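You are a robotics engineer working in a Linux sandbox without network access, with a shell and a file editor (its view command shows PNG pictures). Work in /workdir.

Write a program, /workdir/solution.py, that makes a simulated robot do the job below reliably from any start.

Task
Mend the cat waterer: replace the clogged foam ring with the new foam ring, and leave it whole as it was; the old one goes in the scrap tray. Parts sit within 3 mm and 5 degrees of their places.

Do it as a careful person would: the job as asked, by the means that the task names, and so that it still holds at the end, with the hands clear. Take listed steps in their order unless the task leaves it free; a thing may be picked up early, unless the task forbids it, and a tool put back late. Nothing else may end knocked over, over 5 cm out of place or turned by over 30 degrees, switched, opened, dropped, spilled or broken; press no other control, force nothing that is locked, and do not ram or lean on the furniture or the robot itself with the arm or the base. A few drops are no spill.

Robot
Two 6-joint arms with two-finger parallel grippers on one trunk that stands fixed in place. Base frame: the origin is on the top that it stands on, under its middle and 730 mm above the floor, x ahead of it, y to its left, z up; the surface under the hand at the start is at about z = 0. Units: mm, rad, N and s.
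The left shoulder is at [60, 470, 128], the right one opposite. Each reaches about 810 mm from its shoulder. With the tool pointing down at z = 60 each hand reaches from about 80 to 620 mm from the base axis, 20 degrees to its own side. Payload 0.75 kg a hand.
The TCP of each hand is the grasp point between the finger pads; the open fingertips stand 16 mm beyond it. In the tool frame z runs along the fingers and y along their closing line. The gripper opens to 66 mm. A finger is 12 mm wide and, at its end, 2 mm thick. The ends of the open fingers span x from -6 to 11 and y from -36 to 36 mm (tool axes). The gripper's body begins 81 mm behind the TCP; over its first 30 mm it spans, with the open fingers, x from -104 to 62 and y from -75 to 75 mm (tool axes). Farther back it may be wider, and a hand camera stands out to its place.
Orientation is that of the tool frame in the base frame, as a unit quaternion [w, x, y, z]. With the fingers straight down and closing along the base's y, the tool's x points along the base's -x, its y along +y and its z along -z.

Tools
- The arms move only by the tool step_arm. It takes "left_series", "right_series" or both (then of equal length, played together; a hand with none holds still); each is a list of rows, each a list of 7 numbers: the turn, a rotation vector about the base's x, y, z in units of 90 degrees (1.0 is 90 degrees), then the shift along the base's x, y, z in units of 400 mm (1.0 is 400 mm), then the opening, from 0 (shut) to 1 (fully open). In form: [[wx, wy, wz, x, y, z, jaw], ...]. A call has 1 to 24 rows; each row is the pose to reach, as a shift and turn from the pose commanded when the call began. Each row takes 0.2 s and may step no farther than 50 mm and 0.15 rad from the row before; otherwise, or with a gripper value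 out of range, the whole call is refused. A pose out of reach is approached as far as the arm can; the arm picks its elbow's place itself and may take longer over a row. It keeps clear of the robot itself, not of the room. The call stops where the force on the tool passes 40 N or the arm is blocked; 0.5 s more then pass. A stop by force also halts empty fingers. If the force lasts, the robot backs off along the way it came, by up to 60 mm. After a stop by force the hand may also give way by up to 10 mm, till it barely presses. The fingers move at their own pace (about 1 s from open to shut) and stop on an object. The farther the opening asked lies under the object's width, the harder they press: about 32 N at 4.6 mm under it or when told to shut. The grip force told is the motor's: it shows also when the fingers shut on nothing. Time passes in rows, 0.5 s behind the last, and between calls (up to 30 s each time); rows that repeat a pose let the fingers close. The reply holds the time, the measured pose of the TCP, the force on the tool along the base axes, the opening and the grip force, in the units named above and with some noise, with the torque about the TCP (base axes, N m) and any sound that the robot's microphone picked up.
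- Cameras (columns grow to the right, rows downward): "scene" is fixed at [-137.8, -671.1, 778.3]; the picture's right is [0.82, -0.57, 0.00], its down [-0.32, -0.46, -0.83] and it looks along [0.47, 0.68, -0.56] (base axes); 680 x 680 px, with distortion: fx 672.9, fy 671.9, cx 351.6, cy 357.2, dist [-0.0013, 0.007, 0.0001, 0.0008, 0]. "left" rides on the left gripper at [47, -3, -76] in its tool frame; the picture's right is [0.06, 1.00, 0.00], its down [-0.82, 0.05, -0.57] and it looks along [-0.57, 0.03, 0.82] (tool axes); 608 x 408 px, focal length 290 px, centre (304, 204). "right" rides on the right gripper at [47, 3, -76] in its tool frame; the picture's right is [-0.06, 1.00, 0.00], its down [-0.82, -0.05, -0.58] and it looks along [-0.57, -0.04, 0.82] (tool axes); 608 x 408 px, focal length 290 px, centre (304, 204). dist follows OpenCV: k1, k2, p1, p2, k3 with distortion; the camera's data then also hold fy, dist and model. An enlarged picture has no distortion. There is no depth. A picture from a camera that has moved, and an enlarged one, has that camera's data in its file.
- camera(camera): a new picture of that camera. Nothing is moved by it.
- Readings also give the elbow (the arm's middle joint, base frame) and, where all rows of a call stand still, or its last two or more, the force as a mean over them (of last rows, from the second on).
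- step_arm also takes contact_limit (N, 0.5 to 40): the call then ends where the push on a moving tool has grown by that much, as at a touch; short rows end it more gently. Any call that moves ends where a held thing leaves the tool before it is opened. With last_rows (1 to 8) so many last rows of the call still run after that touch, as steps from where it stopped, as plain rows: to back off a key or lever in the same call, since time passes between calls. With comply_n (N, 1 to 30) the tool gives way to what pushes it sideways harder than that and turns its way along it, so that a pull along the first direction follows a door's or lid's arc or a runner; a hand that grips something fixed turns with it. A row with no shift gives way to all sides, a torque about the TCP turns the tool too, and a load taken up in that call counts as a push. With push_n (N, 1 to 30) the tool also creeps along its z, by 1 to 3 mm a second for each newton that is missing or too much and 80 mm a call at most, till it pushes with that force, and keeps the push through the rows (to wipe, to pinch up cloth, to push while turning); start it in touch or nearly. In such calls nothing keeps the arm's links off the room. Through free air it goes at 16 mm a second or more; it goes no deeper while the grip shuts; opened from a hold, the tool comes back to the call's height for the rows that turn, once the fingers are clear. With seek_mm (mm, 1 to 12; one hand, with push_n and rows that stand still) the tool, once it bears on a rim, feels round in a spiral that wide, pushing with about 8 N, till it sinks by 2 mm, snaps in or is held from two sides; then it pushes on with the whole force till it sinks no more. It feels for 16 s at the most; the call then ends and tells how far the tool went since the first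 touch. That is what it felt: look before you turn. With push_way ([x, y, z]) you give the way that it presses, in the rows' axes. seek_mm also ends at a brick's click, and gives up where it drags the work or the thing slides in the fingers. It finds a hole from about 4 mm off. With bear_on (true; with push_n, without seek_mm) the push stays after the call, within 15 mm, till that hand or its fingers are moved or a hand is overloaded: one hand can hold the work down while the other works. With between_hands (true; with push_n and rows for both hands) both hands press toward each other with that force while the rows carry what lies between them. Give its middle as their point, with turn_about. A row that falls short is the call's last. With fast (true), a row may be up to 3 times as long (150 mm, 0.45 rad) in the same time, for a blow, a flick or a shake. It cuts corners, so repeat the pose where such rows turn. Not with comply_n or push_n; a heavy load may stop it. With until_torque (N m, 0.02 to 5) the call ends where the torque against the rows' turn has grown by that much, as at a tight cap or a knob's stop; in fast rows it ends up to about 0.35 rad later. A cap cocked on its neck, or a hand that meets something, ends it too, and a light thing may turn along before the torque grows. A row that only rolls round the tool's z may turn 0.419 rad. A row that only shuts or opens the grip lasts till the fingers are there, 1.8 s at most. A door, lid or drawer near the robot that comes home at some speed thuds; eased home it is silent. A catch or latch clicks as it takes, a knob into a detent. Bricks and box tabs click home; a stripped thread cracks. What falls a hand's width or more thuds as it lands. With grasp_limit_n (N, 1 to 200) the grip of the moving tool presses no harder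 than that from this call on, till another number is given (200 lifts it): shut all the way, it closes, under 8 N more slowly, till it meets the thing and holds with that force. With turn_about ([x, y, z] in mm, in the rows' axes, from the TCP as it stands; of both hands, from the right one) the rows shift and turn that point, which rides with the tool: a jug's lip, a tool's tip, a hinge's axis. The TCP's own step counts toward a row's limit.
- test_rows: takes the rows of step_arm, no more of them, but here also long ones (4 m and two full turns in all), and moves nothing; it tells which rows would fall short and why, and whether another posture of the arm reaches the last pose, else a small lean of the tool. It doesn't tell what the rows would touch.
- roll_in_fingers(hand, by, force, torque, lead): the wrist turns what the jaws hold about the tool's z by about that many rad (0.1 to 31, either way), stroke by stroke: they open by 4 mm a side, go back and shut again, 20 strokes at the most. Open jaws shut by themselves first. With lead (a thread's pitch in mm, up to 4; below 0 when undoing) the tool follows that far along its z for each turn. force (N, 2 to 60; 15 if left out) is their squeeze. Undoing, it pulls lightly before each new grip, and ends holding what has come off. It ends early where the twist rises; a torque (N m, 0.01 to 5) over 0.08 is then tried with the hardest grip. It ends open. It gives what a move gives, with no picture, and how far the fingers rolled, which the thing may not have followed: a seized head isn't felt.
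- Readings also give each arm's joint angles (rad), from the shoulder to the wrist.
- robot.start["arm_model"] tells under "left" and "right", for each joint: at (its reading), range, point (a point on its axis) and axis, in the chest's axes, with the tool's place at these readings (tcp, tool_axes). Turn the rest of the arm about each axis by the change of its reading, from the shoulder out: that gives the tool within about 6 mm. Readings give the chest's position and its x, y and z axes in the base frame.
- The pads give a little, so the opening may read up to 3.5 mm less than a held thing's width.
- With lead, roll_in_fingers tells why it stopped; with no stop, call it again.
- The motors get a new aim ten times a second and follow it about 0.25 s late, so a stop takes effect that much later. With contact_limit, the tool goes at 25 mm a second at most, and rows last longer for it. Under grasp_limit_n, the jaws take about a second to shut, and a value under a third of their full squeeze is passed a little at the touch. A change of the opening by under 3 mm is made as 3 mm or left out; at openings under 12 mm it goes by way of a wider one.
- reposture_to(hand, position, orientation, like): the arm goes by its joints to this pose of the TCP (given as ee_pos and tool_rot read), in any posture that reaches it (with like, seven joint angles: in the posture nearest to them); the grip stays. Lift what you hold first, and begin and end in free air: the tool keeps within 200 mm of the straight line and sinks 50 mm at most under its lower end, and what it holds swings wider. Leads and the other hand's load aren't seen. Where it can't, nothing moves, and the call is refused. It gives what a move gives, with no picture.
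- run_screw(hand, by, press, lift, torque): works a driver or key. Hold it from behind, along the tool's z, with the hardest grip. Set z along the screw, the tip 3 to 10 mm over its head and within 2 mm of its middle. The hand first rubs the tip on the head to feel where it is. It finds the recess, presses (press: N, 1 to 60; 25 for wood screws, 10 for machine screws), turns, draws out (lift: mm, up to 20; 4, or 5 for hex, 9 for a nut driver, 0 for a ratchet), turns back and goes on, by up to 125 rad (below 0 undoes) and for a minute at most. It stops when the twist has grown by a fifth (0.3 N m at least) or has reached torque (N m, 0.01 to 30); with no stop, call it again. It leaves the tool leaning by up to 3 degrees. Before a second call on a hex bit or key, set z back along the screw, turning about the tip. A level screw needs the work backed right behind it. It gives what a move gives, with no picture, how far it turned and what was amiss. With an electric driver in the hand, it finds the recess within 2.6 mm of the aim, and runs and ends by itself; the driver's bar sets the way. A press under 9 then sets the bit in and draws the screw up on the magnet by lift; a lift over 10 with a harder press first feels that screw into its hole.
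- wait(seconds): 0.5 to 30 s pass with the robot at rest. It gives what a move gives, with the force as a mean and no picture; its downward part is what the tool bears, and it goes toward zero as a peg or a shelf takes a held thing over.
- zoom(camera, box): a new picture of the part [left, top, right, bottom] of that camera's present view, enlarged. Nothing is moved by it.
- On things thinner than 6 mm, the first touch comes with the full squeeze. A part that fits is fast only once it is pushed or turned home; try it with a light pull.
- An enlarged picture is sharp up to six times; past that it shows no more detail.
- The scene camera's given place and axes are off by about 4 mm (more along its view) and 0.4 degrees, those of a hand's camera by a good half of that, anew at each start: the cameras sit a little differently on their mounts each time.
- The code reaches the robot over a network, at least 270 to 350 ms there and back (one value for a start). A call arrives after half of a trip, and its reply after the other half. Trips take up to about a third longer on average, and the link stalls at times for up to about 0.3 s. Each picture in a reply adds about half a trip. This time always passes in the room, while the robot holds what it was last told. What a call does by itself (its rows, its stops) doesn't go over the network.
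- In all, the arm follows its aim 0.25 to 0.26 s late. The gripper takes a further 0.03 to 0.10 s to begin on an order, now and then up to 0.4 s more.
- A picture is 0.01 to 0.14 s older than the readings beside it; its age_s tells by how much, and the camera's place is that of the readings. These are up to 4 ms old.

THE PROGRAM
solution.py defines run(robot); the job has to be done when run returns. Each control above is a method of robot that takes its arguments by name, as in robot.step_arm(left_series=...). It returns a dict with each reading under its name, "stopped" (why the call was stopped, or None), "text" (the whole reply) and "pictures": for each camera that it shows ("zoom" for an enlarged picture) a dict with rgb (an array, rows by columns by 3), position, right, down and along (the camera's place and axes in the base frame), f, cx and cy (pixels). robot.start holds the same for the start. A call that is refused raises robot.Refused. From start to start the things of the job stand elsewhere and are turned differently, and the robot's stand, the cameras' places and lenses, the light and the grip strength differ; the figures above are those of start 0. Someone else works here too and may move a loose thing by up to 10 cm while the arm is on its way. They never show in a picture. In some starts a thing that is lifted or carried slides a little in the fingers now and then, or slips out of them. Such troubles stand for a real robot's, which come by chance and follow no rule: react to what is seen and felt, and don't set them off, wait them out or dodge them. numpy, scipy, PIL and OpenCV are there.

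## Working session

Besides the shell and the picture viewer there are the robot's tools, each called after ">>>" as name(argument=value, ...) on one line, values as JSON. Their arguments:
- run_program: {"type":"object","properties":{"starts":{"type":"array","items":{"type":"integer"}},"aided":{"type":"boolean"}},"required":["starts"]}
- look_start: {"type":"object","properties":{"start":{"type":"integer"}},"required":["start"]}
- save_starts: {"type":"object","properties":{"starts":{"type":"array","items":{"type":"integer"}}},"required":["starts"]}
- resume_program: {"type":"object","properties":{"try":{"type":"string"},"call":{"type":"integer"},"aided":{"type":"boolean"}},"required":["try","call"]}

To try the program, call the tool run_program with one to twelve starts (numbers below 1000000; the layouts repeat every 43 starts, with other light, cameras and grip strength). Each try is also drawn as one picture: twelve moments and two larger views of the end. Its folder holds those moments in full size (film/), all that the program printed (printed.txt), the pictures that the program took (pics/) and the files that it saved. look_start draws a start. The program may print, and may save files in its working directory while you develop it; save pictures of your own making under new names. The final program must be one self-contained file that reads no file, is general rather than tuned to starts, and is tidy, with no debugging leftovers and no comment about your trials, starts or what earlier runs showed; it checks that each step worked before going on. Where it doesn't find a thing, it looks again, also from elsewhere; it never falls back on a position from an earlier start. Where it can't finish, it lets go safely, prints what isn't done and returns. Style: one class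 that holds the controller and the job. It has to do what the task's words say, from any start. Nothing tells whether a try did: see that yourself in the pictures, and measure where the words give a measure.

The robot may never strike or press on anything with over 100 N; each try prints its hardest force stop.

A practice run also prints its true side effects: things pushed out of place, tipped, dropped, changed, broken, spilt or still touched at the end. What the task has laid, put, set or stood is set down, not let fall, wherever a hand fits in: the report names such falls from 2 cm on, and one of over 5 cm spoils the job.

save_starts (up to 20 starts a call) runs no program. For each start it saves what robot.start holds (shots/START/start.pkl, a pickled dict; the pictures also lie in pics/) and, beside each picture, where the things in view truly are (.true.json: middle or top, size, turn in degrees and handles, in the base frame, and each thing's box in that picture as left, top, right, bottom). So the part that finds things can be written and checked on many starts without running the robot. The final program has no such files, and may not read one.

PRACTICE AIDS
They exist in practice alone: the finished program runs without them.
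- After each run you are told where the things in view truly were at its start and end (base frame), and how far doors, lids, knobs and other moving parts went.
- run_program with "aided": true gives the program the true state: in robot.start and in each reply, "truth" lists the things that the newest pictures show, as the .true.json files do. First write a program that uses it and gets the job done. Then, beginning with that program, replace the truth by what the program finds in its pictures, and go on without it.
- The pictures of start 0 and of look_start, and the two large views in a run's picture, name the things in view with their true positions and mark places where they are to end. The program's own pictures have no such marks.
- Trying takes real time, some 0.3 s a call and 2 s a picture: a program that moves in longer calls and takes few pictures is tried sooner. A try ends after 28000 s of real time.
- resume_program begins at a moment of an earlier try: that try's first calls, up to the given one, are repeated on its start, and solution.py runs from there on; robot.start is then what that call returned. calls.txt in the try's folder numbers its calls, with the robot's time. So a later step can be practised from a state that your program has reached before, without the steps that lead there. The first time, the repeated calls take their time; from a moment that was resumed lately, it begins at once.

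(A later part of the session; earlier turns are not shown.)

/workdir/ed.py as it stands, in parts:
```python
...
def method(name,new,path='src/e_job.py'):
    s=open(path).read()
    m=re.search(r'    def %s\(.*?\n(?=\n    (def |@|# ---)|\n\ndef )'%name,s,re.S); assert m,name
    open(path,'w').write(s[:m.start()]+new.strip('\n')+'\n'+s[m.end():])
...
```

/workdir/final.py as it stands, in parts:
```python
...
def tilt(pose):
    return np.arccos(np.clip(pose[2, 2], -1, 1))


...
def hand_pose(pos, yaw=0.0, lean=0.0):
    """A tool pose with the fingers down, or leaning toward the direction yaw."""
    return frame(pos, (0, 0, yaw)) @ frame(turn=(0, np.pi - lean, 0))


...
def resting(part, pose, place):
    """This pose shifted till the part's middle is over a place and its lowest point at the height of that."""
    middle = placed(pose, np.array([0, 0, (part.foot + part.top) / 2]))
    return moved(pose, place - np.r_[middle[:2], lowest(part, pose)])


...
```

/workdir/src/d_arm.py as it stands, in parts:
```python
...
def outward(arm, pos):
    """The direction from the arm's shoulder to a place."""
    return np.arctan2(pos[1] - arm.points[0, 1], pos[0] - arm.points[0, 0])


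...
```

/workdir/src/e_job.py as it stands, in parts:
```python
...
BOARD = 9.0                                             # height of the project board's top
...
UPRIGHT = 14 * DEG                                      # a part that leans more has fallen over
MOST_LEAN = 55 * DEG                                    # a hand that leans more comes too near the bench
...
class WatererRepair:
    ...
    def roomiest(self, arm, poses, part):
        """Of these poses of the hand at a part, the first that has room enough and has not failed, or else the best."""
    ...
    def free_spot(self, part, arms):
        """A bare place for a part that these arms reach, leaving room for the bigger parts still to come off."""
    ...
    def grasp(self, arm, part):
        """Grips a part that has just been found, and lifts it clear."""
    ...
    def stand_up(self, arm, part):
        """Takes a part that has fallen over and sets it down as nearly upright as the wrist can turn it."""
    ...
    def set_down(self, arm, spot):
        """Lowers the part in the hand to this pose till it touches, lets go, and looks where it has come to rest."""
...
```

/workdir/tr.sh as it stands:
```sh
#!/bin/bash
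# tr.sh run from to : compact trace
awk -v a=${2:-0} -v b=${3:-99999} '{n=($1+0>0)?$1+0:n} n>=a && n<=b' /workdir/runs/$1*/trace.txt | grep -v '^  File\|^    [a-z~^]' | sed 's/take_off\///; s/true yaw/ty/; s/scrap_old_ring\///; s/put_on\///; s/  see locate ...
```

```bash
cd /workdir && sed -n 256,452p src/e_job.py
```

```text
        ahead = outward(arm, grip) if grip[0] - back < 80 and abs(grip[1]) < 160 else 0.0
        pos = placed(frame(grip, (0, 0, ahead)), np.array([-back, aside, rise]))
        yaw = ahead + np.arctan2(-aside, back)
        if part in self.stack:
            pos[2] = max(pos[2], part.pose[2, 3] + self.stack[-1].top + 25)
        while part not in self.stack and self.clearance(hand_pose(pos, yaw), 66, part) < 10:
            pos[2] += 10
        return within_reach(arm, hand_pose(pos, yaw))

    def find(self, arm, part):
        """Looks for a part where it was, then from other places and at any slant, then all over the bench."""
        for lost in False, True:
            if lost and part in self.stack:
                self.note_waterer(self.discover(joined(self.stack), 0, 0.3))
            elif lost:
                part.pose = self.discover(part, part.foot, GOOD)
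            views = []
            for rise, back, aside in (90, 40, 0), (170, 70, 0), (150, 70, 80), (150, 70, -80), (190, 170, 0):
                self.travel(arm, self.above(part, rise, back, aside, arm))
                views.append(self.look(arm))
                if self.sight(views[-1], part, 15) or self.sight(views[-1], part, 135):
                    return
            if self.sight_fallen(arm, views, part):
                return
        raise RuntimeError(f"the {part.name} was not found")

    def discover_scrap_tray(self, views=()):
        for view in itertools.chain(views, self.overviews()):
            pose = locate_scrap_tray(view)
            if pose is not None:
                return pose
        raise RuntimeError("the scrap tray was not found")

    def find_scrap_tray(self):
        """Looks down on the scrap tray where it was, then from other places, then all over the bench."""
        for back, aside in (60, 0), (170, 0), (130, 120), (130, -120):
            self.travel(self.left, within_reach(self.left, hand_pose(self.scrap[:3, 3] + [-back, aside, 250])))
            pose = locate_scrap_tray(self.look(self.left))
            if pose is not None:
                break
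        self.scrap = self.discover_scrap_tray() if pose is None else pose

    def calibrate(self, arm, stations, doubt):
        """Looks at the waterer from these poses relative to it, and works out the offsets of the arm's joints.
        Gives the views, in the corrected axes."""
        views, sights, place, aligned = [], [], np.r_[self.basin.pose[:2, 3], BOARD], False
        for station in stations:
            self.travel(arm, moved(station, self.basin.pose[:3, 3]))
            aligned = aligned or self.align_camera(arm)
            view = self.look(arm)
            views.append((view, arm.q))
            guess = frame(self.basin.pose[:3, 3])
            pose, quality = locate(view, joined(self.stack), guess, 45 if sights else 135, ROUGHLY)
            if quality > GOOD and aligned:
                if not sights and norm(pose[:2, 3] - place[:2]) > 45:       # it has been moved
                    place, doubt = np.r_[pose[:2, 3], BOARD], 30
                sights.append((arm.q, inv(arm.pose) @ pose))
                arm.skew, found = fit_skew(arm, sights, place, [doubt, doubt, 0.5])
                arm.pose = forward(arm, arm.q + arm.skew)[0]
                if arm is self.left:
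                    self.note_waterer(frame(found))
        if len(sights) < 2:
            raise InterruptedError(f"The {arm.name} hand's camera did not see the waterer well")
        for view, q in views:
            view.pose = forward(arm, q + arm.skew)[0] @ frame(arm.mount) @ arm.camera
        return [view for view, _ in views]

    def overviews(self):
        """Views of the whole bench: from the scene camera, with the arms out of its way, then from the left hand."""
        for arm in self.arms:
            if norm(between(arm.pose, arm.rest)[:3]) > 40:
                self.travel(arm, arm.rest)
        yield self.picture("scene")
        for x, y in (250, 250), (220, 100), (250, 450), (110, 200), (380, 330):
            self.travel(self.left, hand_pose((x, y, 330)))
            yield self.look(self.left)

    def discover(self, shape, foot, least):
        """Searches the whole bench for a standing thing."""
        for view in self.overviews():
            spread = LEVEL if view.f > 400 else ROUGHLY
            pose, quality = locate(view, shape, frame((280, 130, BOARD - foot)), 400, spread)
            if quality > least:
                return pose
        raise RuntimeError(f"the {shape.name} was not found")

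    def survey(self):
        """Finds the things, calibrates both arms on the waterer and maps where the bench is bare."""
        self.note_waterer(frame(self.discover(joined(self.stack), 0, 0.25)[:3, 3]))
        self.new_ring.pose = self.discover(self.new_ring, self.new_ring.foot, GOOD)
        views = self.calibrate(self.left, [hand_pose((-80, 20, 250)), hand_pose((-40, 210, 320)),
                                           hand_pose((-290, 50, 340)), hand_pose((-30, 0, 180))], 8)
        self.scrap = self.discover_scrap_tray(views[1:])
        self.clutter = map_clutter(views, self.basin.pose)
        self.make_way_for(self.right)
        self.calibrate(self.right, [hand_pose((-70, -190, 230), 70 * DEG, 10 * DEG),
                                    hand_pose((-60, -130, 170), 65 * DEG, 30 * DEG)], 1)
        self.make_way_for(self.left)

    def make_way_for(self, arm):
        """Takes the other hand to where it waits."""
        if arm is self.left:
            other, goal = self.right, hand_pose((-50, -330, 230), 85 * DEG, 30 * DEG)
        else:
            other, goal = self.left, hand_pose((-80, 150, 300))
        other.jaw, goal = 1.0, moved(goal, self.basin.pose[:3, 3])
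        if norm(between(other.pose, goal)[:3]) > 40:
            self.travel(other, goal)

    # ------------------------------------------------------------ handling

    def free_spot(self, part, arms):
        """A bare place for a part that these arms reach, leaving room for the bigger parts still to come off."""
        spots = grid(FLOOR_X, FLOOR_Y)
        taken = [(other.pose[:2, 3], other.room) for other in self.parts
                 if other is self.basin or other not in self.stack + [part] and other.pose is not None]
        taken += [(self.scrap[:2, 3], 70), (np.zeros(2), 70)] + [(arm.points[0, :2], 110) for arm in self.arms]
        ranges = np.array([norm(spots - arm.points[0, :2], axis=1) for arm in arms])
        usable = (ranges.max(0) < REACH) & (ranges.min(0) > 200)
        later = [other for other in self.stack[1:] if other.room > part.room and self.old_ring in self.stack]
        for each in sorted(later, key=lambda other: -other.room) + [part]:
            room = np.min([norm(spots - place, axis=1) - size for place, size in taken], axis=0) - each.room
            disc = cv2.getStructuringElement(cv2.MORPH_ELLIPSE, (2 * int(each.room / 5) + 3,) * 2).astype(np.float32)
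            rough = cv2.filter2D(self.clutter, -1, disc).ravel()
            cost = rough + 5 * np.maximum(0, 18 - room) + 0.2 * norm(spots - taken[0][0], axis=1)
            spot = spots[np.where(usable & (room > 0), cost, 1e6 - room + 1e6 * ~usable).argmin()]
            taken.append((spot, each.room))
        return frame((*spot, BOARD - part.foot))

    def grip_on(self, arm, part):
        """The tool's pose on a part: along its axis if it stands, leaning out if it stands far off, and across it
        if it has fallen over."""
        beyond = distance(arm, part.pose) - REACH
        if tilt(part.pose) < UPRIGHT and beyond > 15:
            point, lean = placed(part.pose, np.array([0, 0, part.grip])), np.arcsin(min(0.6, beyond / HAND))
            grips = [hand_pose(point, outward(arm, point) + yaw * DEG, lean) for yaw in (0, 20, -20, 40, -40)]
        elif tilt(part.pose) < UPRIGHT:
            yaws = part.twist + np.radians([0] if part in self.stack else [0, -45, 45, -90, 90, -135, 135, -180])
            yaws = [yaw for yaw in yaws if abs(yaw + heading(part.pose)) < 115 * DEG]
            grips = [part.pose @ hand_pose((0, 0, part.grip), yaw) for yaw in yaws]
        else:
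            heights = [min(part.grip, part.top - (14 if part.soft else 8))] + [90, 72, 56] * (part is self.riser)
            points = placed(part.pose, np.outer(heights, [0, 0, 1]))
            points[:, 2] = np.maximum(points[:, 2], lowest(part, part.pose) + 20)
            ahead = outward(arm, points[0])
            yaw = ahead + np.clip(wrapped(np.arctan2(part.pose[1, 2], part.pose[0, 2]) - ahead), -MOST_ROLL, MOST_ROLL)
            leans = np.clip(MOST_LEAN - tilt(part.pose), -35 * DEG, 0), 0
            grips = [hand_pose(point, yaw, lean) for lean in leans for point in points]
        return self.roomiest(arm, [grip @ frame((-PAD, 0, 0)) for grip in grips], part)

    def hold_down(self):
        """Bears down on the waterer with the right hand's shut fingers: on the steel top, else on the basin's rim."""
        arm, centre = self.right, self.basin.pose[:3, 3]
        radius, height, back = (37, 73.5, 0) if self.lid in self.stack else (80, 69.5, 14)
        yaw = outward(arm, centre) + 25 * DEG       # a straight wrist would lock
        goal = frame(centre, (0, 0, yaw)) @ hand_pose((-radius, 0, height), 0, 66 * DEG)
        goal = goal @ frame((-PAD - 4.6 - 0.19 * back, 0, back - 16))
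        self.set_jaw(arm, 0, grasp_limit_n=FIRM)
        self.move(arm, moved(goal, (-60 * np.cos(yaw), -60 * np.sin(yaw), 70)), moved(goal, (0, 0, 30)))
        self.settle(arm, moved(goal, (0, 0, 14)), 2)
        if abs(self.lower(arm, goal, 10, slack=5)) > 7:
            raise InterruptedError("The right hand did not come to rest on the waterer")
        self.bearing = arm.q
        self.bear_down()

    def bear_down(self):
        force = 28 if self.lid in self.stack else 24
        self.load(self.right, self.bearing, 10 - force)
        self.bear(self.right, force)

    def let_up(self):
        if self.bearing is not None:
            rest, self.bearing = self.bearing, None
            self.load(self.right, rest, 0)
            self.move(self.right, moved(self.right.pose, (0, 0, 20)), step=5)
            self.make_way_for(self.left)

    def pull_loose(self, part):
        """Pulls harder and harder till the hand rises, and checks that the part has come along."""
        arm, rest, start = self.left, self.left.q, self.left.pose[2, 3]
        for force in range(6, 43, 6):
            self.load(arm, rest, force)
            if arm.pose[2, 3] > start + 14:
                break
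            if self.right.force[2] < 12:        # a jolt has made the other hand give way
                self.bear_down()
        if arm.pose[2, 3] < start + 14 or not self.gauge(arm):
            self.bear(arm, 0)
            self.release(arm)
            raise InterruptedError(f"The {part.name} did not come loose")

    def unseen(self, arm):
        """How far the pump may hang below the part in the hand: the riser tube can draw it out, and hides it."""
        return self.riser.foot - self.pump.foot if arm.holds is self.riser else 0

    def note_pump(self):
        """From now on, takes the riser tube and the pump on it as one part."""
```

```bash
cd /workdir && cat src/d_arm.py && cat src/z_dev.py | sed -n 95,157p && cat build.sh
```

```text
# ---------------------------------------------------------------- the arms' model

JOINTS = [0, 1, 3, 4, 5, 6]
PLAY = np.array([2.0, 8.0, 5.0, 2.2, 3.5, 3.5]) * 1e-3      # half the dead band that friction gives each joint, rad
PLAY_GROWTH = np.array([0, 25, 0, 0, 0, 0]) * 1e-6          # and what it gains for each mm of the hand's lever
STILL = np.array([0.6, 1.2, 1.2, 1.5, 1.2, 2.5]) * 1e-3     # smaller joint moves are left out
STIFFNESS = np.array([180, 180, 300, 75, 75, 30]) * 1e3     # N mm / rad
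HAND, STRETCH = 200.0, 592.0                                # from wrist to TCP, and at most from shoulder to wrist
MOST_ROLL = 160 * DEG                                       # a wrist that is rolled farther comes too near its end


def told_pose(reply, name):
    w, x, y, z = reply[name + "_tool_rot"]
    return frame(reply[name + "_ee_pos"], Rotation.from_quat([x, y, z, w]).as_rotvec())


def make_arm(name, start):
    """An arm's geometry and state. Its joints read q, truly stand at q + skew, and are commanded to aim.
    Its camera is told to be at one pose on the tool, and truly lies off that by mount."""
    model, chest = start["arm_model"][name], np.array(start["chest position"])
    axes = np.array(model["axis"])[JOINTS]
    return SimpleNamespace(
        name=name, zero=np.array(model["at"])[JOINTS], axes=axes / norm(axes, axis=1, keepdims=True),
        points=np.array(model["point"])[JOINTS] + chest, tool=frame_of_axes(model["tcp"] + chest, model["tool_axes"]),
        camera=inv(told_pose(start, name)) @ make_view(start["pictures"][name]).pose, mount=np.zeros(3),
        skew=np.zeros(6), jaw=1.0, holds=None)


def outward(arm, pos):
    """The direction from the arm's shoulder to a place."""
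    return np.arctan2(pos[1] - arm.points[0, 1], pos[0] - arm.points[0, 0])


def roll(arm, pose):
    """How far the wrist is rolled from its middle at this pose of the tool."""
    return wrapped(heading(pose @ hand_pose((0, 0, 0))) - outward(arm, pose[:3, 3]))


def distance(arm, pose):
    return norm(pose[:2, 3] - arm.points[0, :2])


def to_wrist(arm, pose):
    """The way from the shoulder to the wrist at this pose of the tool."""
    return placed(pose, np.array([0, 0, -HAND])) - arm.points[1]


def attains(arm, pose):
    """Whether the arm gets to this pose of the tool, and some way above it."""
    return abs(roll(arm, pose)) < MOST_ROLL + 3 * DEG and norm(to_wrist(arm, pose) + [0, 0, 45]) < STRETCH


def within_reach(arm, pose):
    """A tool pose, shifted level toward or away from the shoulder till the arm reaches it with a bent elbow."""
    wrist = to_wrist(arm, pose)
    out = norm(wrist[:2])
    return moved(pose, wrist * [1, 1, 0] * (np.clip(out, 190, np.sqrt(STRETCH ** 2 - wrist[2] ** 2)) / out - 1))


def forward(arm, q):
    """The tool's pose and the Jacobian at the joint angles q."""
    chain, axes, points = np.eye(4), [], []
    for axis, point, angle in zip(arm.axes, arm.points, q - arm.zero):
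        axes.append(chain[:3, :3] @ axis)
        points.append(placed(chain, point))
        chain = frame(points[-1], axes[-1] * angle) @ frame(-points[-1]) @ chain
    pose = chain @ arm.tool
    return pose, np.c_[np.cross(axes, pose[:3, 3] - points), axes].T


def solve(arm, pose, q):
    """Joint angles near q that put the tool at this pose, or as near as they get."""
    weight = np.array([1, 1, 1, 200, 200, 200.0])
    for _ in range(30):
        now, jacobian = forward(arm, q)
        miss, jacobian = weight * between(now, pose), weight[:, None] * jacobian
        if np.abs(miss).max() < 0.01:
            break
        step = np.linalg.solve(jacobian.T @ jacobian + 25 * np.eye(6), jacobian.T @ miss)
        q = q + step / max(1, np.abs(step).max() / 0.3)
    return q


def play(arm, q):
    return PLAY + PLAY_GROWTH * np.abs(forward(arm, q)[1][2])


def plan(arm, poses):
    """Joint aims that lead the tool through these poses in spite of the friction, and each joint's last way."""
    q, held, lag, way, aims = arm.q, arm.q, arm.aim - arm.q, np.zeros(6), []
    for pose in poses:
        q = solve(arm, pose, q + arm.skew) - arm.skew
        if q[2] < min(0.35, arm.q[2] - 0.02):       # a straight elbow can't be steered
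            raise InterruptedError(f"The {arm.name} arm does not reach that far")
        moves, band = np.abs(q - held) > STILL, play(arm, q)
        way = np.where(moves, np.sign(q - held), way)
        held = np.where(moves | (way * (q - held) > 0), q, held)
        lag = np.where(way != 0, way * band, np.clip(lag, -band / 2, band / 2))
        aims.append(held + lag)
    return aims, way


def anchor(arm, before, way):
    """Corrects the aim on record after a move: a joint that was sent on trails its aim by the play, or by less if
    it has not moved. The rows count from the aim, so what is amiss in it then stays out of later moves."""
    travel, expected = np.abs(arm.q - before), arm.q + way * play(arm, arm.q)
    slid = (travel > 0.0015) | (travel.max() > 0.12)
    arm.aim = np.where((way != 0) & (slid | (way * (arm.aim - expected) > 0)), expected, arm.aim)


def fit_skew(arm, sights, place, doubt):
    """The joints' offsets and the waterer's pose that agree best with these sights of it, each one a pair of
    joint angles and its pose in the tool frame. It stands upright, within doubt (mm) of this place."""
    def misses(x):
        out = [x[:6] / 0.04, x[6:] / doubt]
        for q, seen in sights:
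            pose = forward(arm, q + x[:6])[0] @ seen
            noise = (norm(seen[:3, 3]) / 200) ** 2
            miss = np.r_[(placed(pose, [0, 0, 70.0]) - [0, 0, 70] - place - x[6:]) / 0.8, pose[:2, 2] / 0.002] / noise
            out.append(miss / (1 + miss @ miss / 50) ** 0.25)
        return np.concatenate(out)
    x = least_squares(misses, np.r_[arm.skew, 0, 0, 0], x_scale=[0.01] * 6 + [3] * 3).x
    return x[:6], place + x[6:]


            for arm in job.arms:
                part = arm.holds
                if part is None or not any(f.name == 'grasp' for f in traceback.extract_stack()): continue
                count[part.name] = count.get(part.name, 0) + 1
                what = plan.get((part.name, count[part.name]))
                if not what: continue
                dx, dy, z, lean, yaw = what
                goal = moved(arm.pose, (dx, dy, 0))
                if lean: goal = hand_pose(goal[:3, 3], outward(arm, goal[:3, 3]) + yaw * DEG, lean * DEG)
                job.move(arm, goal)
                if z: job.move(arm, moved(goal, (0, 0, z - lowest(part, goal @ arm.held))), step=10)
                print('DROP', part.name, what)
                arm.holds = None; job.set_jaw(arm, 66); job.move(arm, moved(arm.pose, (0, 0, 60))); arm.holds = part; job.note_slip(arm)
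        job.let_up = hook; job.mend()
    return body

def drops(count_of, salt=0):
    def body(job):
        rng = np.random.default_rng(salt + int(abs(sum(job.robot.start['left_ee_pos'] + job.robot.start['right_ee_pos'])) * 10)); let_up, count = job.let_up, {}
        pairs = [(p.name, n) for p in job.parts[4:] for n in (0, 1)] + [('clogged foam ring', 0), ('new foam ring', 1)]
        plan = {pairs[i]: rng.uniform(0, 1) for i in rng.choice(len(pairs), count_of, replace=False)}
        def hook():
            let_up(); arm = job.left; part = arm.holds; names = [f.name for f in traceback.extract_stack()]
            if part is None or 'grasp' not in names or 'stand_up' in names: return
            f = plan.pop((part.name, int('put_on' in names)), None)
            if f is None: return
            to = job.basin.pose if 'put_on' in names else job.scrap if part is job.old_ring else job.free_spot(part, [arm])
            job.move(arm, moved(arm.pose, f * between(arm.pose, to)[:3] * [1, 1, 0]))
            print('DROP', part.name, 'on' if 'put_on' in names else 'off', between(job.basin.pose, arm.pose)[:2].round())
            arm.holds = None; job.set_jaw(arm, 66); job.move(arm, moved(arm.pose, (0, 0, 40))); arm.holds = part; job.note_slip(arm)
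        job.let_up = hook; job.mend()
    return body
def resumed(robot, runs, body=None, steps=99):
    """replays an earlier whole try with its own code, then hands the state to the present code"""
    import io
    for r in runs:
        log = pickle.load(open(f"/workdir/runs/{r}/log.pkl", "rb"))
        ks = [k for k in range(1, len(log)) if abs(log[k][2].get("time", 0) - robot.start["time"]) < .15 and norm(np.subtract(log[k][2]["left_ee_pos"], robot.start["left_ee_pos"])) < 1]
        if ks: break
    g = {'OFFLINE': True}; done = [0]
    with contextlib.redirect_stdout(io.StringIO()):
        exec(compile(open(f'/workdir/runs/{r}/solution.py').read(), 's', 'exec'), g); Old = g['Tape']; W = g['WatererRepair']; att = W.attempt
        class T2(Old):
            def __init__(s, robot, replay=None, upto=0): Old.__init__(s, None, r, ks[0])
            def save(s): pass
        def attempt(s, *a): att(s, *a); done[0] += 1
        g['Tape'], W.attempt = T2, attempt
        try: g['run'](SimpleNamespace(start=log[0][2]))
        except SystemExit: pass
    old = g['JOB']; T('resumed', r, ks[0], old.robot.n, 'steps done', done[0])
    def go(job):
        by = {p.name: p for p in job.parts}; job.robot.n = ks[0]; job.robot.old = None
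        for p in old.parts: by[p.name].pose, by[p.name].heading = p.pose, p.heading
        if len(old.parts) < 9: job.note_pump()
        job.stack = [by[p.name] for p in old.stack]
        for a, b in zip(job.arms, old.arms): vars(a).update(vars(b)); a.holds = b.holds and by[b.holds.name]
        for k in ('scrap', 'clutter', 'bearing', 'sounds'): setattr(job, k, getattr(old, k))
        att, count = job.attempt, [0]
        def attempt(*a):
            count[0] += 1
            if done[0] < count[0] <= done[0] + steps: att(*a)
        job.attempt = attempt; (body or WatererRepair.mend)(job)
    dev(robot, r, 0, go)
#!/bin/bash
# usage: build.sh [final | 'python tail']
cd /workdir
cat src/a_base.py src/b_parts.py src/c_vision.py src/d_arm.py src/e_job.py > final.py
if [ "$1" = final ]; then cp final.py solution.py; else cat final.py src/z_dev.py > solution.py; echo "${1:-def run(robot): dev(robot)}" >> solution.py; fi
python3 -m py_compile solution.py
python3 chk.py
```

```bash
cd /workdir && ./tr.sh 058_start93 210 300 | grep -v "see riser tube.*q 0\.[0-4]" | cut -c1-200 | head -50; ls runs/058_start93
```

```text
211 L take/find/travel [114.3 46.5 170.8] F [0.21, -0.58, 1.56] gap 66.0 0.1 
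213 L take/find/travel [84.1 46.1 248. ] F [0.04, 3.48, -2.18] gap 66.0 0.1 
215 L take/find/travel [85. 124.4 231.5] F [0.0, -3.46, 1.44] gap 66.0 0.0 
217 L take/find/travel [85.3 -34. 220.2] F [-0.18, 6.47, -2.61] gap 66.0 0.1 
220 L take/find/travel [117.7 211.4 279.8] F [0.35, -2.99, 1.51] gap 66.0 0.1 
221 locate_fallen riser tube [(array([63.8, 50.5, 15. ]), 103), (array([203.1, 83.9, 47.2]), 66), (array([116.2, 134.6, 45.9]), 68)] ([64.0, 48.0, 16.0], 102)
222 L take/find/sight_fallen/travel [38.1 78.7 72.6] F [-0.11, -0.27, 0.97] gap 66.0 0.0 
223 see riser tube [141.9 36.4 30.4] [-10.2 -55.4 -2.6] q 0.75 err [0. 2.7 -0.2] ty -100.0 tilt 102
!! The riser tube has fallen over.
224 L take/stand_up/grasp/close_on/travel [68.8 58.6 70.8] F [0.6, 3.7, -0.2] gap 66.0 0.1 left hand out of reach, approached as far as the arm can: row 8 (row 8: the arm
!! The left hand fell short of its aim.
225 L withdraw/set_jaw [68.7 58.4 70.4] F [0.3, 3.39, -0.37] gap 66.0 0.0 
226 L withdraw/rise [68.1 56.7 181.9] F [0.05, -0.35, -2.15] gap 66.0 0.0 
227 R withdraw/set_jaw [312.8 -172. 248.1] F [0.56, 0.03, 1.01] gap 66.0 0.0 
228 R withdraw/rise [312.8 -172. 248. ] F [0.74, 0.1, 0.83] gap 66.0 0.0 
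230 L find/travel [318. 157.1 135.5] F [-0.04, 0.06, 0.92] gap 66.0 0.1 
231 see waterer [360.1 155. 7.8] [0.1 0.2 0.1] q 0.60 err [0.2 5. -1.2] ty -90.0 tilt 0
231 ref waterer [360.1 154.9 7.7] [0.1 0.2 0.1] q 0.62 err [0.2 4.9 -1.3] ty -90.0 tilt 0
231 see new foam ring [360.4 155.5 7.5] [-0. 0.3 0.1] q 0.84 err [0.5 4.5 -1.5] ty -105.0 tilt 0
233 L take/find/travel [40.8 95. 100.6] F [-0.02, -0.17, 1.57] gap 66.0 0.0 
234 see riser tube [141.4 36.4 30.5] [-9.1 -55.2 -1.3] q 0.75 err [-0.2 1.2 -2.6] ty -100.0 tilt 102
!! The riser tube has fallen over.
235 L take/stand_up/grasp/close_on/travel [40.5 88.8 98.7] F [0.4, 2.7, -0.4] gap 66.0 0.1 left hand out of reach, approached as far as the arm can: row 5 (row 5: the arm
!! The left hand fell short of its aim.
236 L withdraw/set_jaw [40.5 88.8 98.6] F [0.28, 3.46, -0.85] gap 66.0 0.1 
237 L withdraw/rise [39.8 86.6 182.9] F [0.17, -0.73, -1.83] gap 66.0 0.0 
238 R withdraw/set_jaw [312.8 -172. 248. ] F [0.82, 0.07, 0.69] gap 66.0 0.0 
239 R withdraw/rise [312.8 -172. 248. ] F [0.64, 0.14, 0.85] gap 66.0 0.0 
241 L find/travel [320.3 155.2 132.4] F [0.49, -0.28, 1.23] gap 66.0 0.1 
242 see waterer [360.2 155.2 8. ] [-0. 0.1 0.1] q 0.61 err [0.3 5.2 -1. ] ty -90.0 tilt 0
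242 ref waterer [360.2 155.1 8. ] [-0. 0.1 0.1] q 0.65 err [0.3 5.1 -1. ] ty -90.0 tilt 0
242 see new foam ring [360.6 155.7 7.8] [-0.1 0.4 0. ] q 0.83 err [0.8 4.7 -1.2] ty -105.0 tilt 0
244 L take/find/travel [38.4 95.5 99.7] F [-0.04, -0.14, 1.43] gap 66.0 0.1 
245 see riser tube [141.3 36.6 31.2] [-9.2 -55.2 -1.2] q 0.75 err [-0.2 1.4 -2.3] ty -100.0 tilt 102
!! The riser tube has fallen over.
246 L take/stand_up/grasp/close_on/travel [59.5 66.4 96.3] F [1.4, 4.3, -1.0] gap 66.0 0.0 left hand out of reach, approached as far as the arm can: row 7 (row 7: the arm
!! The left hand fell short of its aim.
247 L withdraw/set_jaw [59.5 66.3 96.3] F [0.43, 3.68, -0.29] gap 66.0 0.1 
248 L withdraw/rise [58.5 64.2 182.1] F [-0.04, -0.37, -2.05] gap 66.0 0.1 
249 R withdraw/set_jaw [312.8 -172. 248. ] F [0.55, 0.03, 0.75] gap 66.0 0.1 
250 R withdraw/rise [312.8 -172. 248. ] F [0.58, 0.18, 0.78] gap 66.0 0.1 
252 L find/travel [318.6 156.1 133.5] F [-0.07, -0.33, 1.05] gap 66.0 0.1 
253 see waterer [360.2 155.3 8. ] [0.1 0.2 0.1] q 0.59 err [0.3 5.3 -1. ] ty -90.0 tilt 0
253 ref waterer [360.2 155.2 8. ] [0. 0.2 0.2] q 0.61 err [0.3 5.2 -1. ] ty -90.0 tilt 0
253 see new foam ring [360.5 155.8 7.7] [-0.1 0.4 0. ] q 0.82 err [0.7 4.8 -1.3] ty -105.0 tilt 0
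255 L take/find/travel [40.8 95. 98.7] F [0.06, 0.11, 1.0] gap 66.0 0.2 
256 see riser tube [141.7 36.5 30.2] [-9.4 -55.3 -1.4] q 0.74 err [0.1 1.7 -2.4] ty -100.0 tilt 102
!! The riser tube has fallen over.
257 L take/stand_up/grasp/close_on/travel [38.7 72.6 96.7] F [0.2, 3.1, -0.3] gap 66.0 0.1 left hand out of reach, approached as far as the arm can: row 5 (row 5: the arm
!! The left hand fell short of its aim.
calls.txt
film
film.png
log.pkl
pics
printed.txt
solution.py
trace.txt
```

```bash
cd /workdir && cat src/a_base.py && sed -n 85,141p src/b_parts.py
```

```text
import contextlib
import itertools
from types import SimpleNamespace

import cv2
import numpy as np
from numpy.linalg import inv, norm
from scipy.optimize import least_squares
from scipy.spatial.transform import Rotation

DEG = np.pi / 180
PAD = 3.0   # the middle of the finger pads lies this far along the tool's x from the TCP


# ---------------------------------------------------------------- poses (4 x 4 matrices)

def frame(pos=(0, 0, 0), turn=(0, 0, 0)):
    """The pose with this position and this rotation vector."""
    pose = np.eye(4)
    pose[:3, :3], pose[:3, 3] = cv2.Rodrigues(np.array(turn, float))[0], pos
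    return pose


def frame_of_axes(pos, axes):
    """The pose with this position and these x, y and z axes."""
    return frame(pos, Rotation.from_matrix(np.transpose(axes)).as_rotvec())


def between(a, b):
    """The shift and turn, in base axes, that lead from pose a to pose b."""
    return np.r_[b[:3, 3] - a[:3, 3], Rotation.from_matrix(b[:3, :3] @ a[:3, :3].T).as_rotvec()]


def moved(pose, shift, turn=(0, 0, 0)):
    """A pose after a shift and a turn about its own origin, both in base axes."""
    out = frame(turn=turn) @ pose
    out[:3, 3] = pose[:3, 3] + shift
    return out


def at_height(pose, z):
    return moved(pose, (0, 0, z - pose[2, 3]))


def placed(pose, points):
    return points @ pose[:3, :3].T + pose[:3, 3]


def tilt(pose):
    return np.arccos(np.clip(pose[2, 2], -1, 1))


def heading(pose):
    return np.arctan2(pose[1, 0] - pose[0, 1], pose[0, 0] + pose[1, 1])


def wrapped(angle):
    return (angle + np.pi) % (2 * np.pi) - np.pi


def hand_pose(pos, yaw=0.0, lean=0.0):
    """A tool pose with the fingers down, or leaning toward the direction yaw."""
    return frame(pos, (0, 0, yaw)) @ frame(turn=(0, np.pi - lean, 0))


def grid(*axes):
    return np.stack(np.meshgrid(*axes, indexing="ij"), -1).reshape(-1, len(axes))


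def span(reach, step):
    count = int(np.ceil(reach / step))
    return np.linspace(-reach, reach, 2 * count + 1)


    return make_part("waterer", np.vstack([part.edges for part in parts]), sum((part.solids for part in parts), []),
                     walls=sum((part.walls for part in parts), []), tints=parts[-1].tints,
                     pattern=disc.pattern, fold=disc.fold)


def squashed(ring, gap, across):
    """A foam ring between fingers that close along the direction across."""
    scale = np.eye(3) - max(0, 1 - gap / 55.6) * np.outer(across, across)
    return make_part(ring.name, ring.edges @ np.kron(np.eye(2), scale), ring.solids, tints=ring.tints)


def middle_of(shape):
    return frame((0, 0, shape.edges[:, 2].mean()))


def askew(part):
    """How far a part's pattern is turned from the way that it sat in the waterer."""
    if not part.fold or part.heading is None:
        return 0.0
    return wrapped(part.fold * (heading(part.pose) - part.heading)) / part.fold


def lowest(part, pose):
    """The height of a part's lowest point at this pose."""
    return min(z * pose[2, 2] - r * np.sin(tilt(pose)) for _, r, *ends in part.solids for z in ends) + pose[2, 3]


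def resting(part, pose, place):
    """This pose shifted till the part's middle is over a place and its lowest point at the height of that."""
    middle = placed(pose, np.array([0, 0, (part.foot + part.top) / 2]))
    return moved(pose, place - np.r_[middle[:2], lowest(part, pose)])


def stood(part, pose, floor):
    """The pose of a part that stands upright on a floor, below its middle at this pose."""
    middle = placed(pose, np.array([0, 0, (part.foot + part.top) / 2]))
    return frame((*middle[:2], floor - part.foot), (0, 0, heading(pose)))


def finger(side, gap, length):
    """Corners of a finger's end and of its cross-section some way back, in the tool frame."""
    return np.array([[PAD + x * (4.6 + 0.19 * back), side * (gap / 2 + out * (4.2 + 0.44 * back)), 16 - back]
                     for back in (0, length) for x, out in ((-1, 0), (1, 0), (1, 1), (-1, 1))])


def hand_points(gap):
    """Points on the fingers and on the near end of the gripper's body, in the tool frame."""
    body = grid(np.linspace(-104, 62, 12), np.linspace(-75, 75, 11), [-81])
    return np.vstack([body] + [finger(side, gap, back) for side in (-1, 1) for back in range(12, 97, 12)])


def fingertips(gap):
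    ends = [finger(side, gap, 20) for side in (-1, 1)]
    return make_part("fingertips", np.vstack([line(c[a], c[b], 8) for c in ends
                                              for a, b in ((0, 1), (0, 4), (2, 6))]), [])
```

```bash
cd /workdir && cat > e4.py <<'EOF'
from ed import *
method('stand_up', '''    def stand_up(self, arm, part):
        """Takes a part that has fallen over and sets it down as nearly upright as the wrist can turn it. If it is
        bound to tip again, it tips to the side, where the next grip can lean farther."""
        self.grasp(arm, part)
        needed = np.arctan2(-arm.pose[2, 0], -arm.pose[2, 2]) + tilt(part.pose)
        lean, turns = min(MOST_LEAN, needed), [30, -30, 60, -60] * (needed < MOST_LEAN + 2 * UPRIGHT) + [90, -90]
        place = np.r_[self.free_spot(part, [self.left, arm])[:2, 3], BOARD]
        yaws = outward(arm, place) + np.radians(turns)
        hands = [resting(part, hand_pose(place, yaw, lean) @ arm.held, place) @ inv(arm.held) for yaw in yaws]
        self.set_down(arm, self.roomiest(arm, hands, part) @ arm.held)
''')
EOF
cat ed.py; cp -r src src_059; python3 e4.py && sed -i 's/\[30, -30, 60, -60\] \* (needed < MOST_LEAN + 2 \* UPRIGHT)/[30, -30, 60, -60] * int(needed < MOST_LEAN + 2 * UPRIGHT)/' src/e_job.py && ./build.sh 'def run(robot): resumed(robot, ["056_start77","056_start93","056_start96","053_start83"], steps=1)' && grep -n "def stand_up" -A 12 src/e_job.py
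```

```text
import re
def sub(path, old, new):
    s=open(path).read(); assert s.count(old)==1,(path,old[:60],s.count(old)); open(path,'w').write(s.replace(old,new))
def method(name,new,path='src/e_job.py'):
    s=open(path).read()
    m=re.search(r'    def %s\(.*?\n(?=\n    (def |@|# ---)|\n\ndef )'%name,s,re.S); assert m,name
    open(path,'w').write(s[:m.start()]+new.strip('\n')+'\n'+s[m.end():])
def func(name,new,path):
    s=open(path).read()
    m=re.search(r'^def %s\(.*?\n(?=\n\n|\Z)'%name,s,re.S|re.M); assert m,name
    open(path,'w').write(s[:m.start()]+new.strip('\n')+'\n'+s[m.end():])
A,B,C,D,E=['src/'+n+'.py' for n in ('a_base','b_parts','c_vision','d_arm','e_job')]
506:    def stand_up(self, arm, part):
507-        """Takes a part that has fallen over and sets it down as nearly upright as the wrist can turn it. If it is
508-        bound to tip again, it tips to the side, where the next grip can lean farther."""
509-        self.grasp(arm, part)
510-        needed = np.arctan2(-arm.pose[2, 0], -arm.pose[2, 2]) + tilt(part.pose)
511-        lean, turns = min(MOST_LEAN, needed), [30, -30, 60, -60] * int(needed < MOST_LEAN + 2 * UPRIGHT) + [90, -90]
512-        place = np.r_[self.free_spot(part, [self.left, arm])[:2, 3], BOARD]
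513-        yaws = outward(arm, place) + np.radians(turns)
514-        hands = [resting(part, hand_pose(place, yaw, lean) @ arm.held, place) @ inv(arm.held) for yaw in yaws]
515-        self.set_down(arm, self.roomiest(arm, hands, part) @ arm.held)
516-
517-    def nearest(self, part, margin=0.0):
518-        """The left arm if it reaches a part with the fingers down and this margin, else the nearer one."""
```

>>> resume_program(try="056_start96", call=267, aided=true)

```text
start 96: the program ran to its end; ended at 2785 s after 606 calls; force stops 0; side effects: none; picture: runs/060_start96/film.png
truly, at the start (base frame, mm): new foam ring middle [248.0, -3.0, 25.0], turned 36.0 degrees; filter tray middle [360.0, 200.0, 77.0], turned -90.0 degrees; carbon filter middle [360.0, 200.0, 77.0], turned -90.0 degrees; steel top middle [360.0, 200.0, 91.0], turned -90.0 degrees; riser tube middle [360.0, 200.0, 90.0], turned -90.0 degrees; flower spout middle [360.0, 200.0, 131.0], turned -90.0 degrees; scrap top [310.0, 470.0, 13.0], turned -90.0 degrees; scrap tray middle [310.0, 470.0, 22.0], turned -90.0 degrees; red shorts middle [304.0, -379.0, 34.0], its own corners (two of the hem, then the upper outer ends) [[258.0, -369.0, 1.0], [267.0, -498.0, 1.0], [371.0, -497.0, 5.0], [397.0, -349.0, 2.0]], the middle of its top edge [324.0, -455.0, 1.0], 18% lying open; waterer basin middle [360.0, 200.0, 44.0], turned -90.0 degrees; grey project board middle [360.0, 200.0, 5.0], turned -90.0 degrees; address label middle [240.0, 710.0, 77.0], turned -90.0 degrees; label feeder middle [266.0, 710.0, 40.0], turned -90.0 degrees; toy fish middle [97.0, 665.0, 13.0], turned -5.0 degrees; cat waterer leaflet middle [657.0, 200.0, 133.0], turned -90.0 degrees
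truly, at the end (base frame, mm): new foam ring middle [248.0, -3.0, 25.0], turned 36.0 degrees; filter tray middle [227.0, 326.0, 27.0], turned -90.0 degrees; carbon filter middle [102.0, 221.0, 14.0], turned -90.0 degrees; steel top middle [454.0, 371.0, 27.0], turned 158.0 degrees; cordless pump middle [362.0, 199.0, 38.0], turned -90.0 degrees; riser tube middle [350.0, 39.0, 51.0], turned 126.0 degrees; flower spout middle [115.0, 82.0, 14.0], turned -91.0 degrees; clogged foam ring middle [361.0, 200.0, 31.0], turned -91.0 degrees; scrap top [310.0, 470.0, 13.0], turned -90.0 degrees; waterer basin middle [360.0, 201.0, 44.0], turned -91.0 degrees; grey project board middle [360.0, 200.0, 5.0], turned -90.0 degrees; red shorts middle [304.0, -379.0, 34.0], its own corners (two of the hem, then the upper outer ends) [[258.0, -369.0, 1.0], [267.0, -498.0, 1.0], [371.0, -497.0, 5.0], [397.0, -349.0, 2.0]], the middle of its top edge [324.0, -455.0, 1.0], 18% lying open; cat waterer leaflet middle [657.0, 200.0, 133.0], turned -90.0 degrees
The riser tube has fallen over.
The riser tube has fallen over.
The riser tube has fallen over.
The riser tube has fallen over.
The riser tube has fallen over.
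The riser tube has fallen over.
The riser tube does not stand within reach.
The riser tube has fallen over.
The riser tube has fallen over.
The riser tube has fallen over.
The riser tube has fallen over.
The riser tube has fallen over.
The riser tube has fallen over.
The riser tube does not stand within reach.
The riser tube has fallen over.
The riser tube has fallen over.
The riser tube has fallen over.
The riser tube has fallen over.
The riser tube has fallen over.
The riser tube has fallen over.
The riser tube does not stand within reach.
The riser tube has fallen over.
The waterer is mended.
calls 873 time 2784.1
```

```bash
cd /workdir && ./tr.sh 060_start96 279 420 | grep -v "see riser tube.*q 0\.[0-4]" | grep -v "find/travel" | cut -c1-170 | head -80
```

```text
279 see riser tube [349.6 106.7 38.9] [55.8 -6.1 -18.3] q 0.70 err [7.1 1.4 -2.5] ty 27.0 tilt 102
!! The riser tube has fallen over.
280 L take/stand_up/grasp/close_on/travel [338.7 -4. 58.5] F [0.39, -1.45, 1.29] gap 65.9 0.1 
281 see riser tube [349.2 107.2 44.2] [55.6 -5.6 -17.8] q 0.78 err [7.3 2.2 1.3] ty 27.0 tilt 102
282 L take/stand_up/grasp/close_on/travel [338.7 1.4 64.1] F [3.8, -6.11, -0.23] gap 65.9 0.1 
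283 see riser tube [348.7 106.3 45.3] [55.3 -5.6 -17.7] q 0.80 err [6.8 1.6 0.8] ty 27.0 tilt 102
284 L take/stand_up/grasp/close_on/settle [335.3 -1.2 49.8] F [0.42, -0.21, 1.0] gap 36.0 0.1 
285 L take/stand_up/grasp/close_on/settle [337. -0.5 49.6] F [-1.72, 2.58, -0.12] gap 36.0 0.1 
286 L take/stand_up/grasp/close_on/lower [340.4 -1.3 29.1] F [0.73, -1.37, 1.38] gap 36.0 0.0 
287 L take/stand_up/grasp/close_on/settle [338.5 -2. 30.1] F [3.35, -5.79, -0.31] gap 36.0 0.2 
288 L take/stand_up/grasp/close_on/set_jaw [338.3 -1.7 30.1] F [1.32, -2.16, -0.26] gap 14.4 32.5 
289 L take/stand_up/grasp/rise [336.8 -3.2 143.5] F [-3.64, 6.46, -2.03] gap 14.4 32.9 
291 L take/stand_up/set_down/travel [373.4 47.9 145.8] F [-1.95, 6.7, -1.11] gap 14.4 33.3 
292 see riser tube [314.6 11.6 63.5] [-22.7 35.3 113.3] q 0.65 err [9.2 4.5 1.3] ty 59.0 tilt 46
293 L take/stand_up/set_down [369.6 46.4 128.1] F [1.26, -3.27, 0.77] gap 14.4 32.9 
294 L take/stand_up/set_down/lower [368.8 48.6 82.5] F [0.3, 0.5, 1.1] gap 14.4 33.0 row 16: touch
295 L take/stand_up/set_down/release/set_jaw [367.8 49.9 82.9] F [-0.85, 3.66, -0.27] gap 36.4 0.1 
296 L take/stand_up/set_down/release/rise [366.6 50.1 125.9] F [0.08, 0.83, -1.72] gap 36.4 0.0 
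306 locate_fallen riser tube [(array([384.7, 57.8, 22. ]), 100), (array([572.7, 187.9, 51.5]), 41), (array([579.1, 141.8, 46.2]), 41)] ([377.0, 55.0, 25.0], 102)
307 L take/stand_up/set_down/find/sight_fallen/travel [384.1 80.1 102.4] F [0.55, -1.01, 1.22] gap 65.9 0.0 
308 see riser tube [317.9 12.3 43.6] [-32.8 45.5 13.2] q 0.75 err [4.9 3.4 2.5] ty 158.0 tilt 102
310 see riser tube [319.8 14.4 45. ] [-32. 45.5 12.4] q 0.77 err [6.7 4.3 0.6] ty 158.0 tilt 102
!! The riser tube has fallen over.
311 L take/stand_up/grasp/close_on/travel [363.3 49.9 92. ] F [0.85, -0.81, 1.69] gap 65.9 0.1 
312 see riser tube [320.6 13.4 41.8] [-32.8 45.8 24.7] q 0.67 err [8. 4.5 2.1] ty 158.0 tilt 102
313 L take/stand_up/grasp/close_on/settle [368.3 47.5 77.8] F [0.31, -1.28, 1.34] gap 36.0 0.0 
314 L take/stand_up/grasp/close_on/lower [368.1 48.3 32.4] F [0.59, -1.11, 0.96] gap 36.0 0.0 
315 L take/stand_up/grasp/close_on/set_jaw [367.9 48. 32.1] F [0.8, -1.06, 3.07] gap 13.7 33.3 
316 L take/stand_up/grasp/rise [368.3 44.1 143.8] F [-3.29, 4.91, -1.96] gap 13.7 33.1 
317 L take/stand_up/set_down/travel [346. 32.3 108.5] F [0.66, -1.16, 0.9] gap 13.7 33.2 
319 L take/stand_up/set_down [347.4 32.7 86.8] F [-0.6, 1.36, 0.68] gap 13.7 32.8 
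320 L take/stand_up/set_down/lower [346.5 34.1 44.9] F [-1.8, 4.7, -0.1] gap 13.7 33.0 row 15: touch
321 L take/stand_up/set_down/release/set_jaw [346.5 34.2 44.9] F [-0.68, 1.79, -0.28] gap 35.6 0.0 
322 L take/stand_up/set_down/release/rise [346.3 34.3 129.1] F [-0.02, 0.94, -1.82] gap 35.6 0.1 
332 locate_fallen riser tube [(array([393.1, 39.5, 21.6]), 103), (array([572.7, 187.5, 51.5]), 40), (array([562.8, 97.6, 49.9]), 42)] ([384.0, 36.0, 25.0], 102)
333 L take/stand_up/set_down/find/sight_fallen/travel [398.8 44.9 79.4] F [0.75, -0.99, 0.95] gap 65.9 0.1 
334 see riser tube [309.9 31.1 46.9] [-6. 55.4 -4.1] q 0.65 err [3.7 3.5 3. ] ty 129.0 tilt 102
336 see riser tube [314.2 31.5 41.9] [-6. 55.9 -4. ] q 0.70 err [8.8 3.9 1.4] ty 129.0 tilt 102
!! The riser tube has fallen over.
337 L take/stand_up/grasp/close_on/travel [421.9 45.4 77.1] F [1.0, -1.37, 1.49] gap 65.9 0.1 
338 see riser tube [311.5 31. 44.6] [-6. 55.7 -4. ] q 0.75 err [5.8 3.5 3.1] ty 129.0 tilt 102
339 L take/stand_up/grasp/close_on/settle [418.9 43.7 48.9] F [0.87, -1.2, 1.28] gap 36.0 0.1 
340 L take/stand_up/grasp/close_on/lower [417.7 42.3 29.6] F [0.38, -0.58, 1.01] gap 36.0 0.0 
341 L take/stand_up/grasp/close_on/settle [418.9 42.9 29.1] F [-4.44, 4.99, -0.27] gap 36.0 0.0 
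342 L take/stand_up/grasp/close_on/set_jaw [420.1 44. 28.8] F [-4.19, 5.31, 0.23] gap 14.4 33.3 
343 L take/stand_up/grasp/rise [418.3 45.7 144.1] F [-4.91, 6.1, -2.56] gap 14.4 33.0 
344 L take/stand_up/set_down/travel [373. 50.9 147.8] F [-1.72, 5.93, -0.71] gap 14.4 32.9 
345 see riser tube [314.3 15.6 66.8] [-21.5 35.4 22.3] q 0.63 err [10. 3.9 0.4] ty 51.0 tilt 46
346 L take/stand_up/set_down [368.4 47.1 123. ] F [-1.86, 4.83, -0.57] gap 14.4 32.6 
347 L take/stand_up/set_down/lower [368.9 45.9 81.8] F [0.5, 0.1, 0.5] gap 14.4 33.3 row 15: touch
348 L take/stand_up/set_down/release/set_jaw [368. 47.4 82.2] F [-0.7, 3.47, -0.11] gap 36.4 0.0 
349 L take/stand_up/set_down/release/rise [368. 47.2 126.7] F [0.06, 0.51, -2.26] gap 36.4 0.1 
359 locate_fallen riser tube [(array([389. , 52.6, 22.3]), 100), (array([574.1, 188.3, 50.6]), 40), (array([577.5, 140.9, 47.3]), 40)] ([381.0, 50.0, 25.0], 102)
360 L take/stand_up/set_down/find/sight_fallen/travel [390.1 73.5 83.5] F [0.65, -1.03, 1.23] gap 65.9 0.1 
361 see riser tube [321.6 13.3 47.8] [-29.3 46.9 -9.9] q 0.72 err [6.5 4.4 1.6] ty 156.0 tilt 102
363 see riser tube [322.8 11.9 43.1] [-30.1 46.9 -9. ] q 0.75 err [7.6 4.1 -0.7] ty 156.0 tilt 102
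!! The riser tube has fallen over.
364 L take/stand_up/grasp/close_on/travel [384. 51.7 83. ] F [0.66, -0.69, 1.3] gap 65.9 0.1 
365 see riser tube [323.4 11.1 41.9] [-30.7 47. -8.5] q 0.67 err [8.5 4.2 0.7] ty 156.0 tilt 102
366 L take/stand_up/grasp/close_on/settle [385.1 51.2 68.8] F [0.47, -1.17, 1.77] gap 36.0 0.2 
367 L take/stand_up/grasp/close_on/lower [384. 53.1 28.9] F [0.72, -1.15, 1.44] gap 36.0 0.1 
368 L take/stand_up/grasp/close_on/settle [384. 52.4 25.8] F [-3.35, 4.51, 0.03] gap 36.0 0.0 
369 L take/stand_up/grasp/close_on/settle [386.6 48.8 30.3] F [-1.0, 1.15, -1.81] gap 36.0 0.1 
370 L take/stand_up/grasp/close_on/settle [385. 52.5 28.6] F [2.57, -3.51, -0.99] gap 36.0 0.1 
371 L take/stand_up/grasp/close_on/set_jaw [385.1 52.4 29. ] F [3.47, -4.16, -0.23] gap 14.0 33.0 
372 L take/stand_up/grasp/rise [383.8 47.9 144.2] F [-3.68, 5.6, -2.05] gap 14.0 33.7 
373 L take/stand_up/set_down/travel [356.3 38. 118.3] F [0.46, -1.48, 1.31] gap 14.0 33.0 
374 see riser tube [311.1 10.3 64.8] [-22.6 36.2 -8.3] q 0.51 err [8.9 4.1 -0.4] ty 57.0 tilt 47
375 L take/stand_up/set_down [354.4 36.5 96.9] F [-0.11, 0.33, 0.49] gap 14.0 32.7 
376 L take/stand_up/set_down/lower [357. 39.1 53.7] F [0.0, 1.0, 1.3] gap 14.0 32.3 row 16: touch
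377 L take/stand_up/set_down/release/set_jaw [356.3 39.2 54.3] F [-0.58, 3.19, 0.18] gap 36.4 0.0 
378 L take/stand_up/set_down/release/rise [354.6 37.9 125.1] F [0.06, 0.82, -1.86] gap 36.0 0.1 
388 locate_fallen riser tube [(array([390.3, 46.5, 21.3]), 103), (array([557.6, 35.3, 11.6]), 97), (array([571.8, 187.4, 51.8]), 40)] ([381.0, 43.0, 25.0], 102)
389 L take/stand_up/set_down/find/sight_fallen/travel [393.5 61.5 78.3] F [0.09, 0.45, 0.97] gap 65.9 0.0 
390 see riser tube [310.7 23.4 44.4] [-16.2 53.6 18.5] q 0.68 err [5. 3.2 2.5] ty 140.0 tilt 102
392 see riser tube [313.4 24.4 44.3] [-15.9 53.4 18.2] q 0.75 err [7.4 3.7 0.3] ty 140.0 tilt 102
!! The riser tube has fallen over.
393 L take/stand_up/grasp/close_on/travel [416.2 55.3 65.7] F [0.45, -1.05, 1.34] gap 65.9 0.0 
394 see riser tube [312.2 23.4 45.1] [-16.1 53.5 5.1] q 0.76 err [6.4 3. 2.3] ty 140.0 tilt 102
395 L take/stand_up/grasp/close_on/settle [415.5 56.1 45.7] F [0.56, -0.81, 1.06] gap 36.0 0.1 
```

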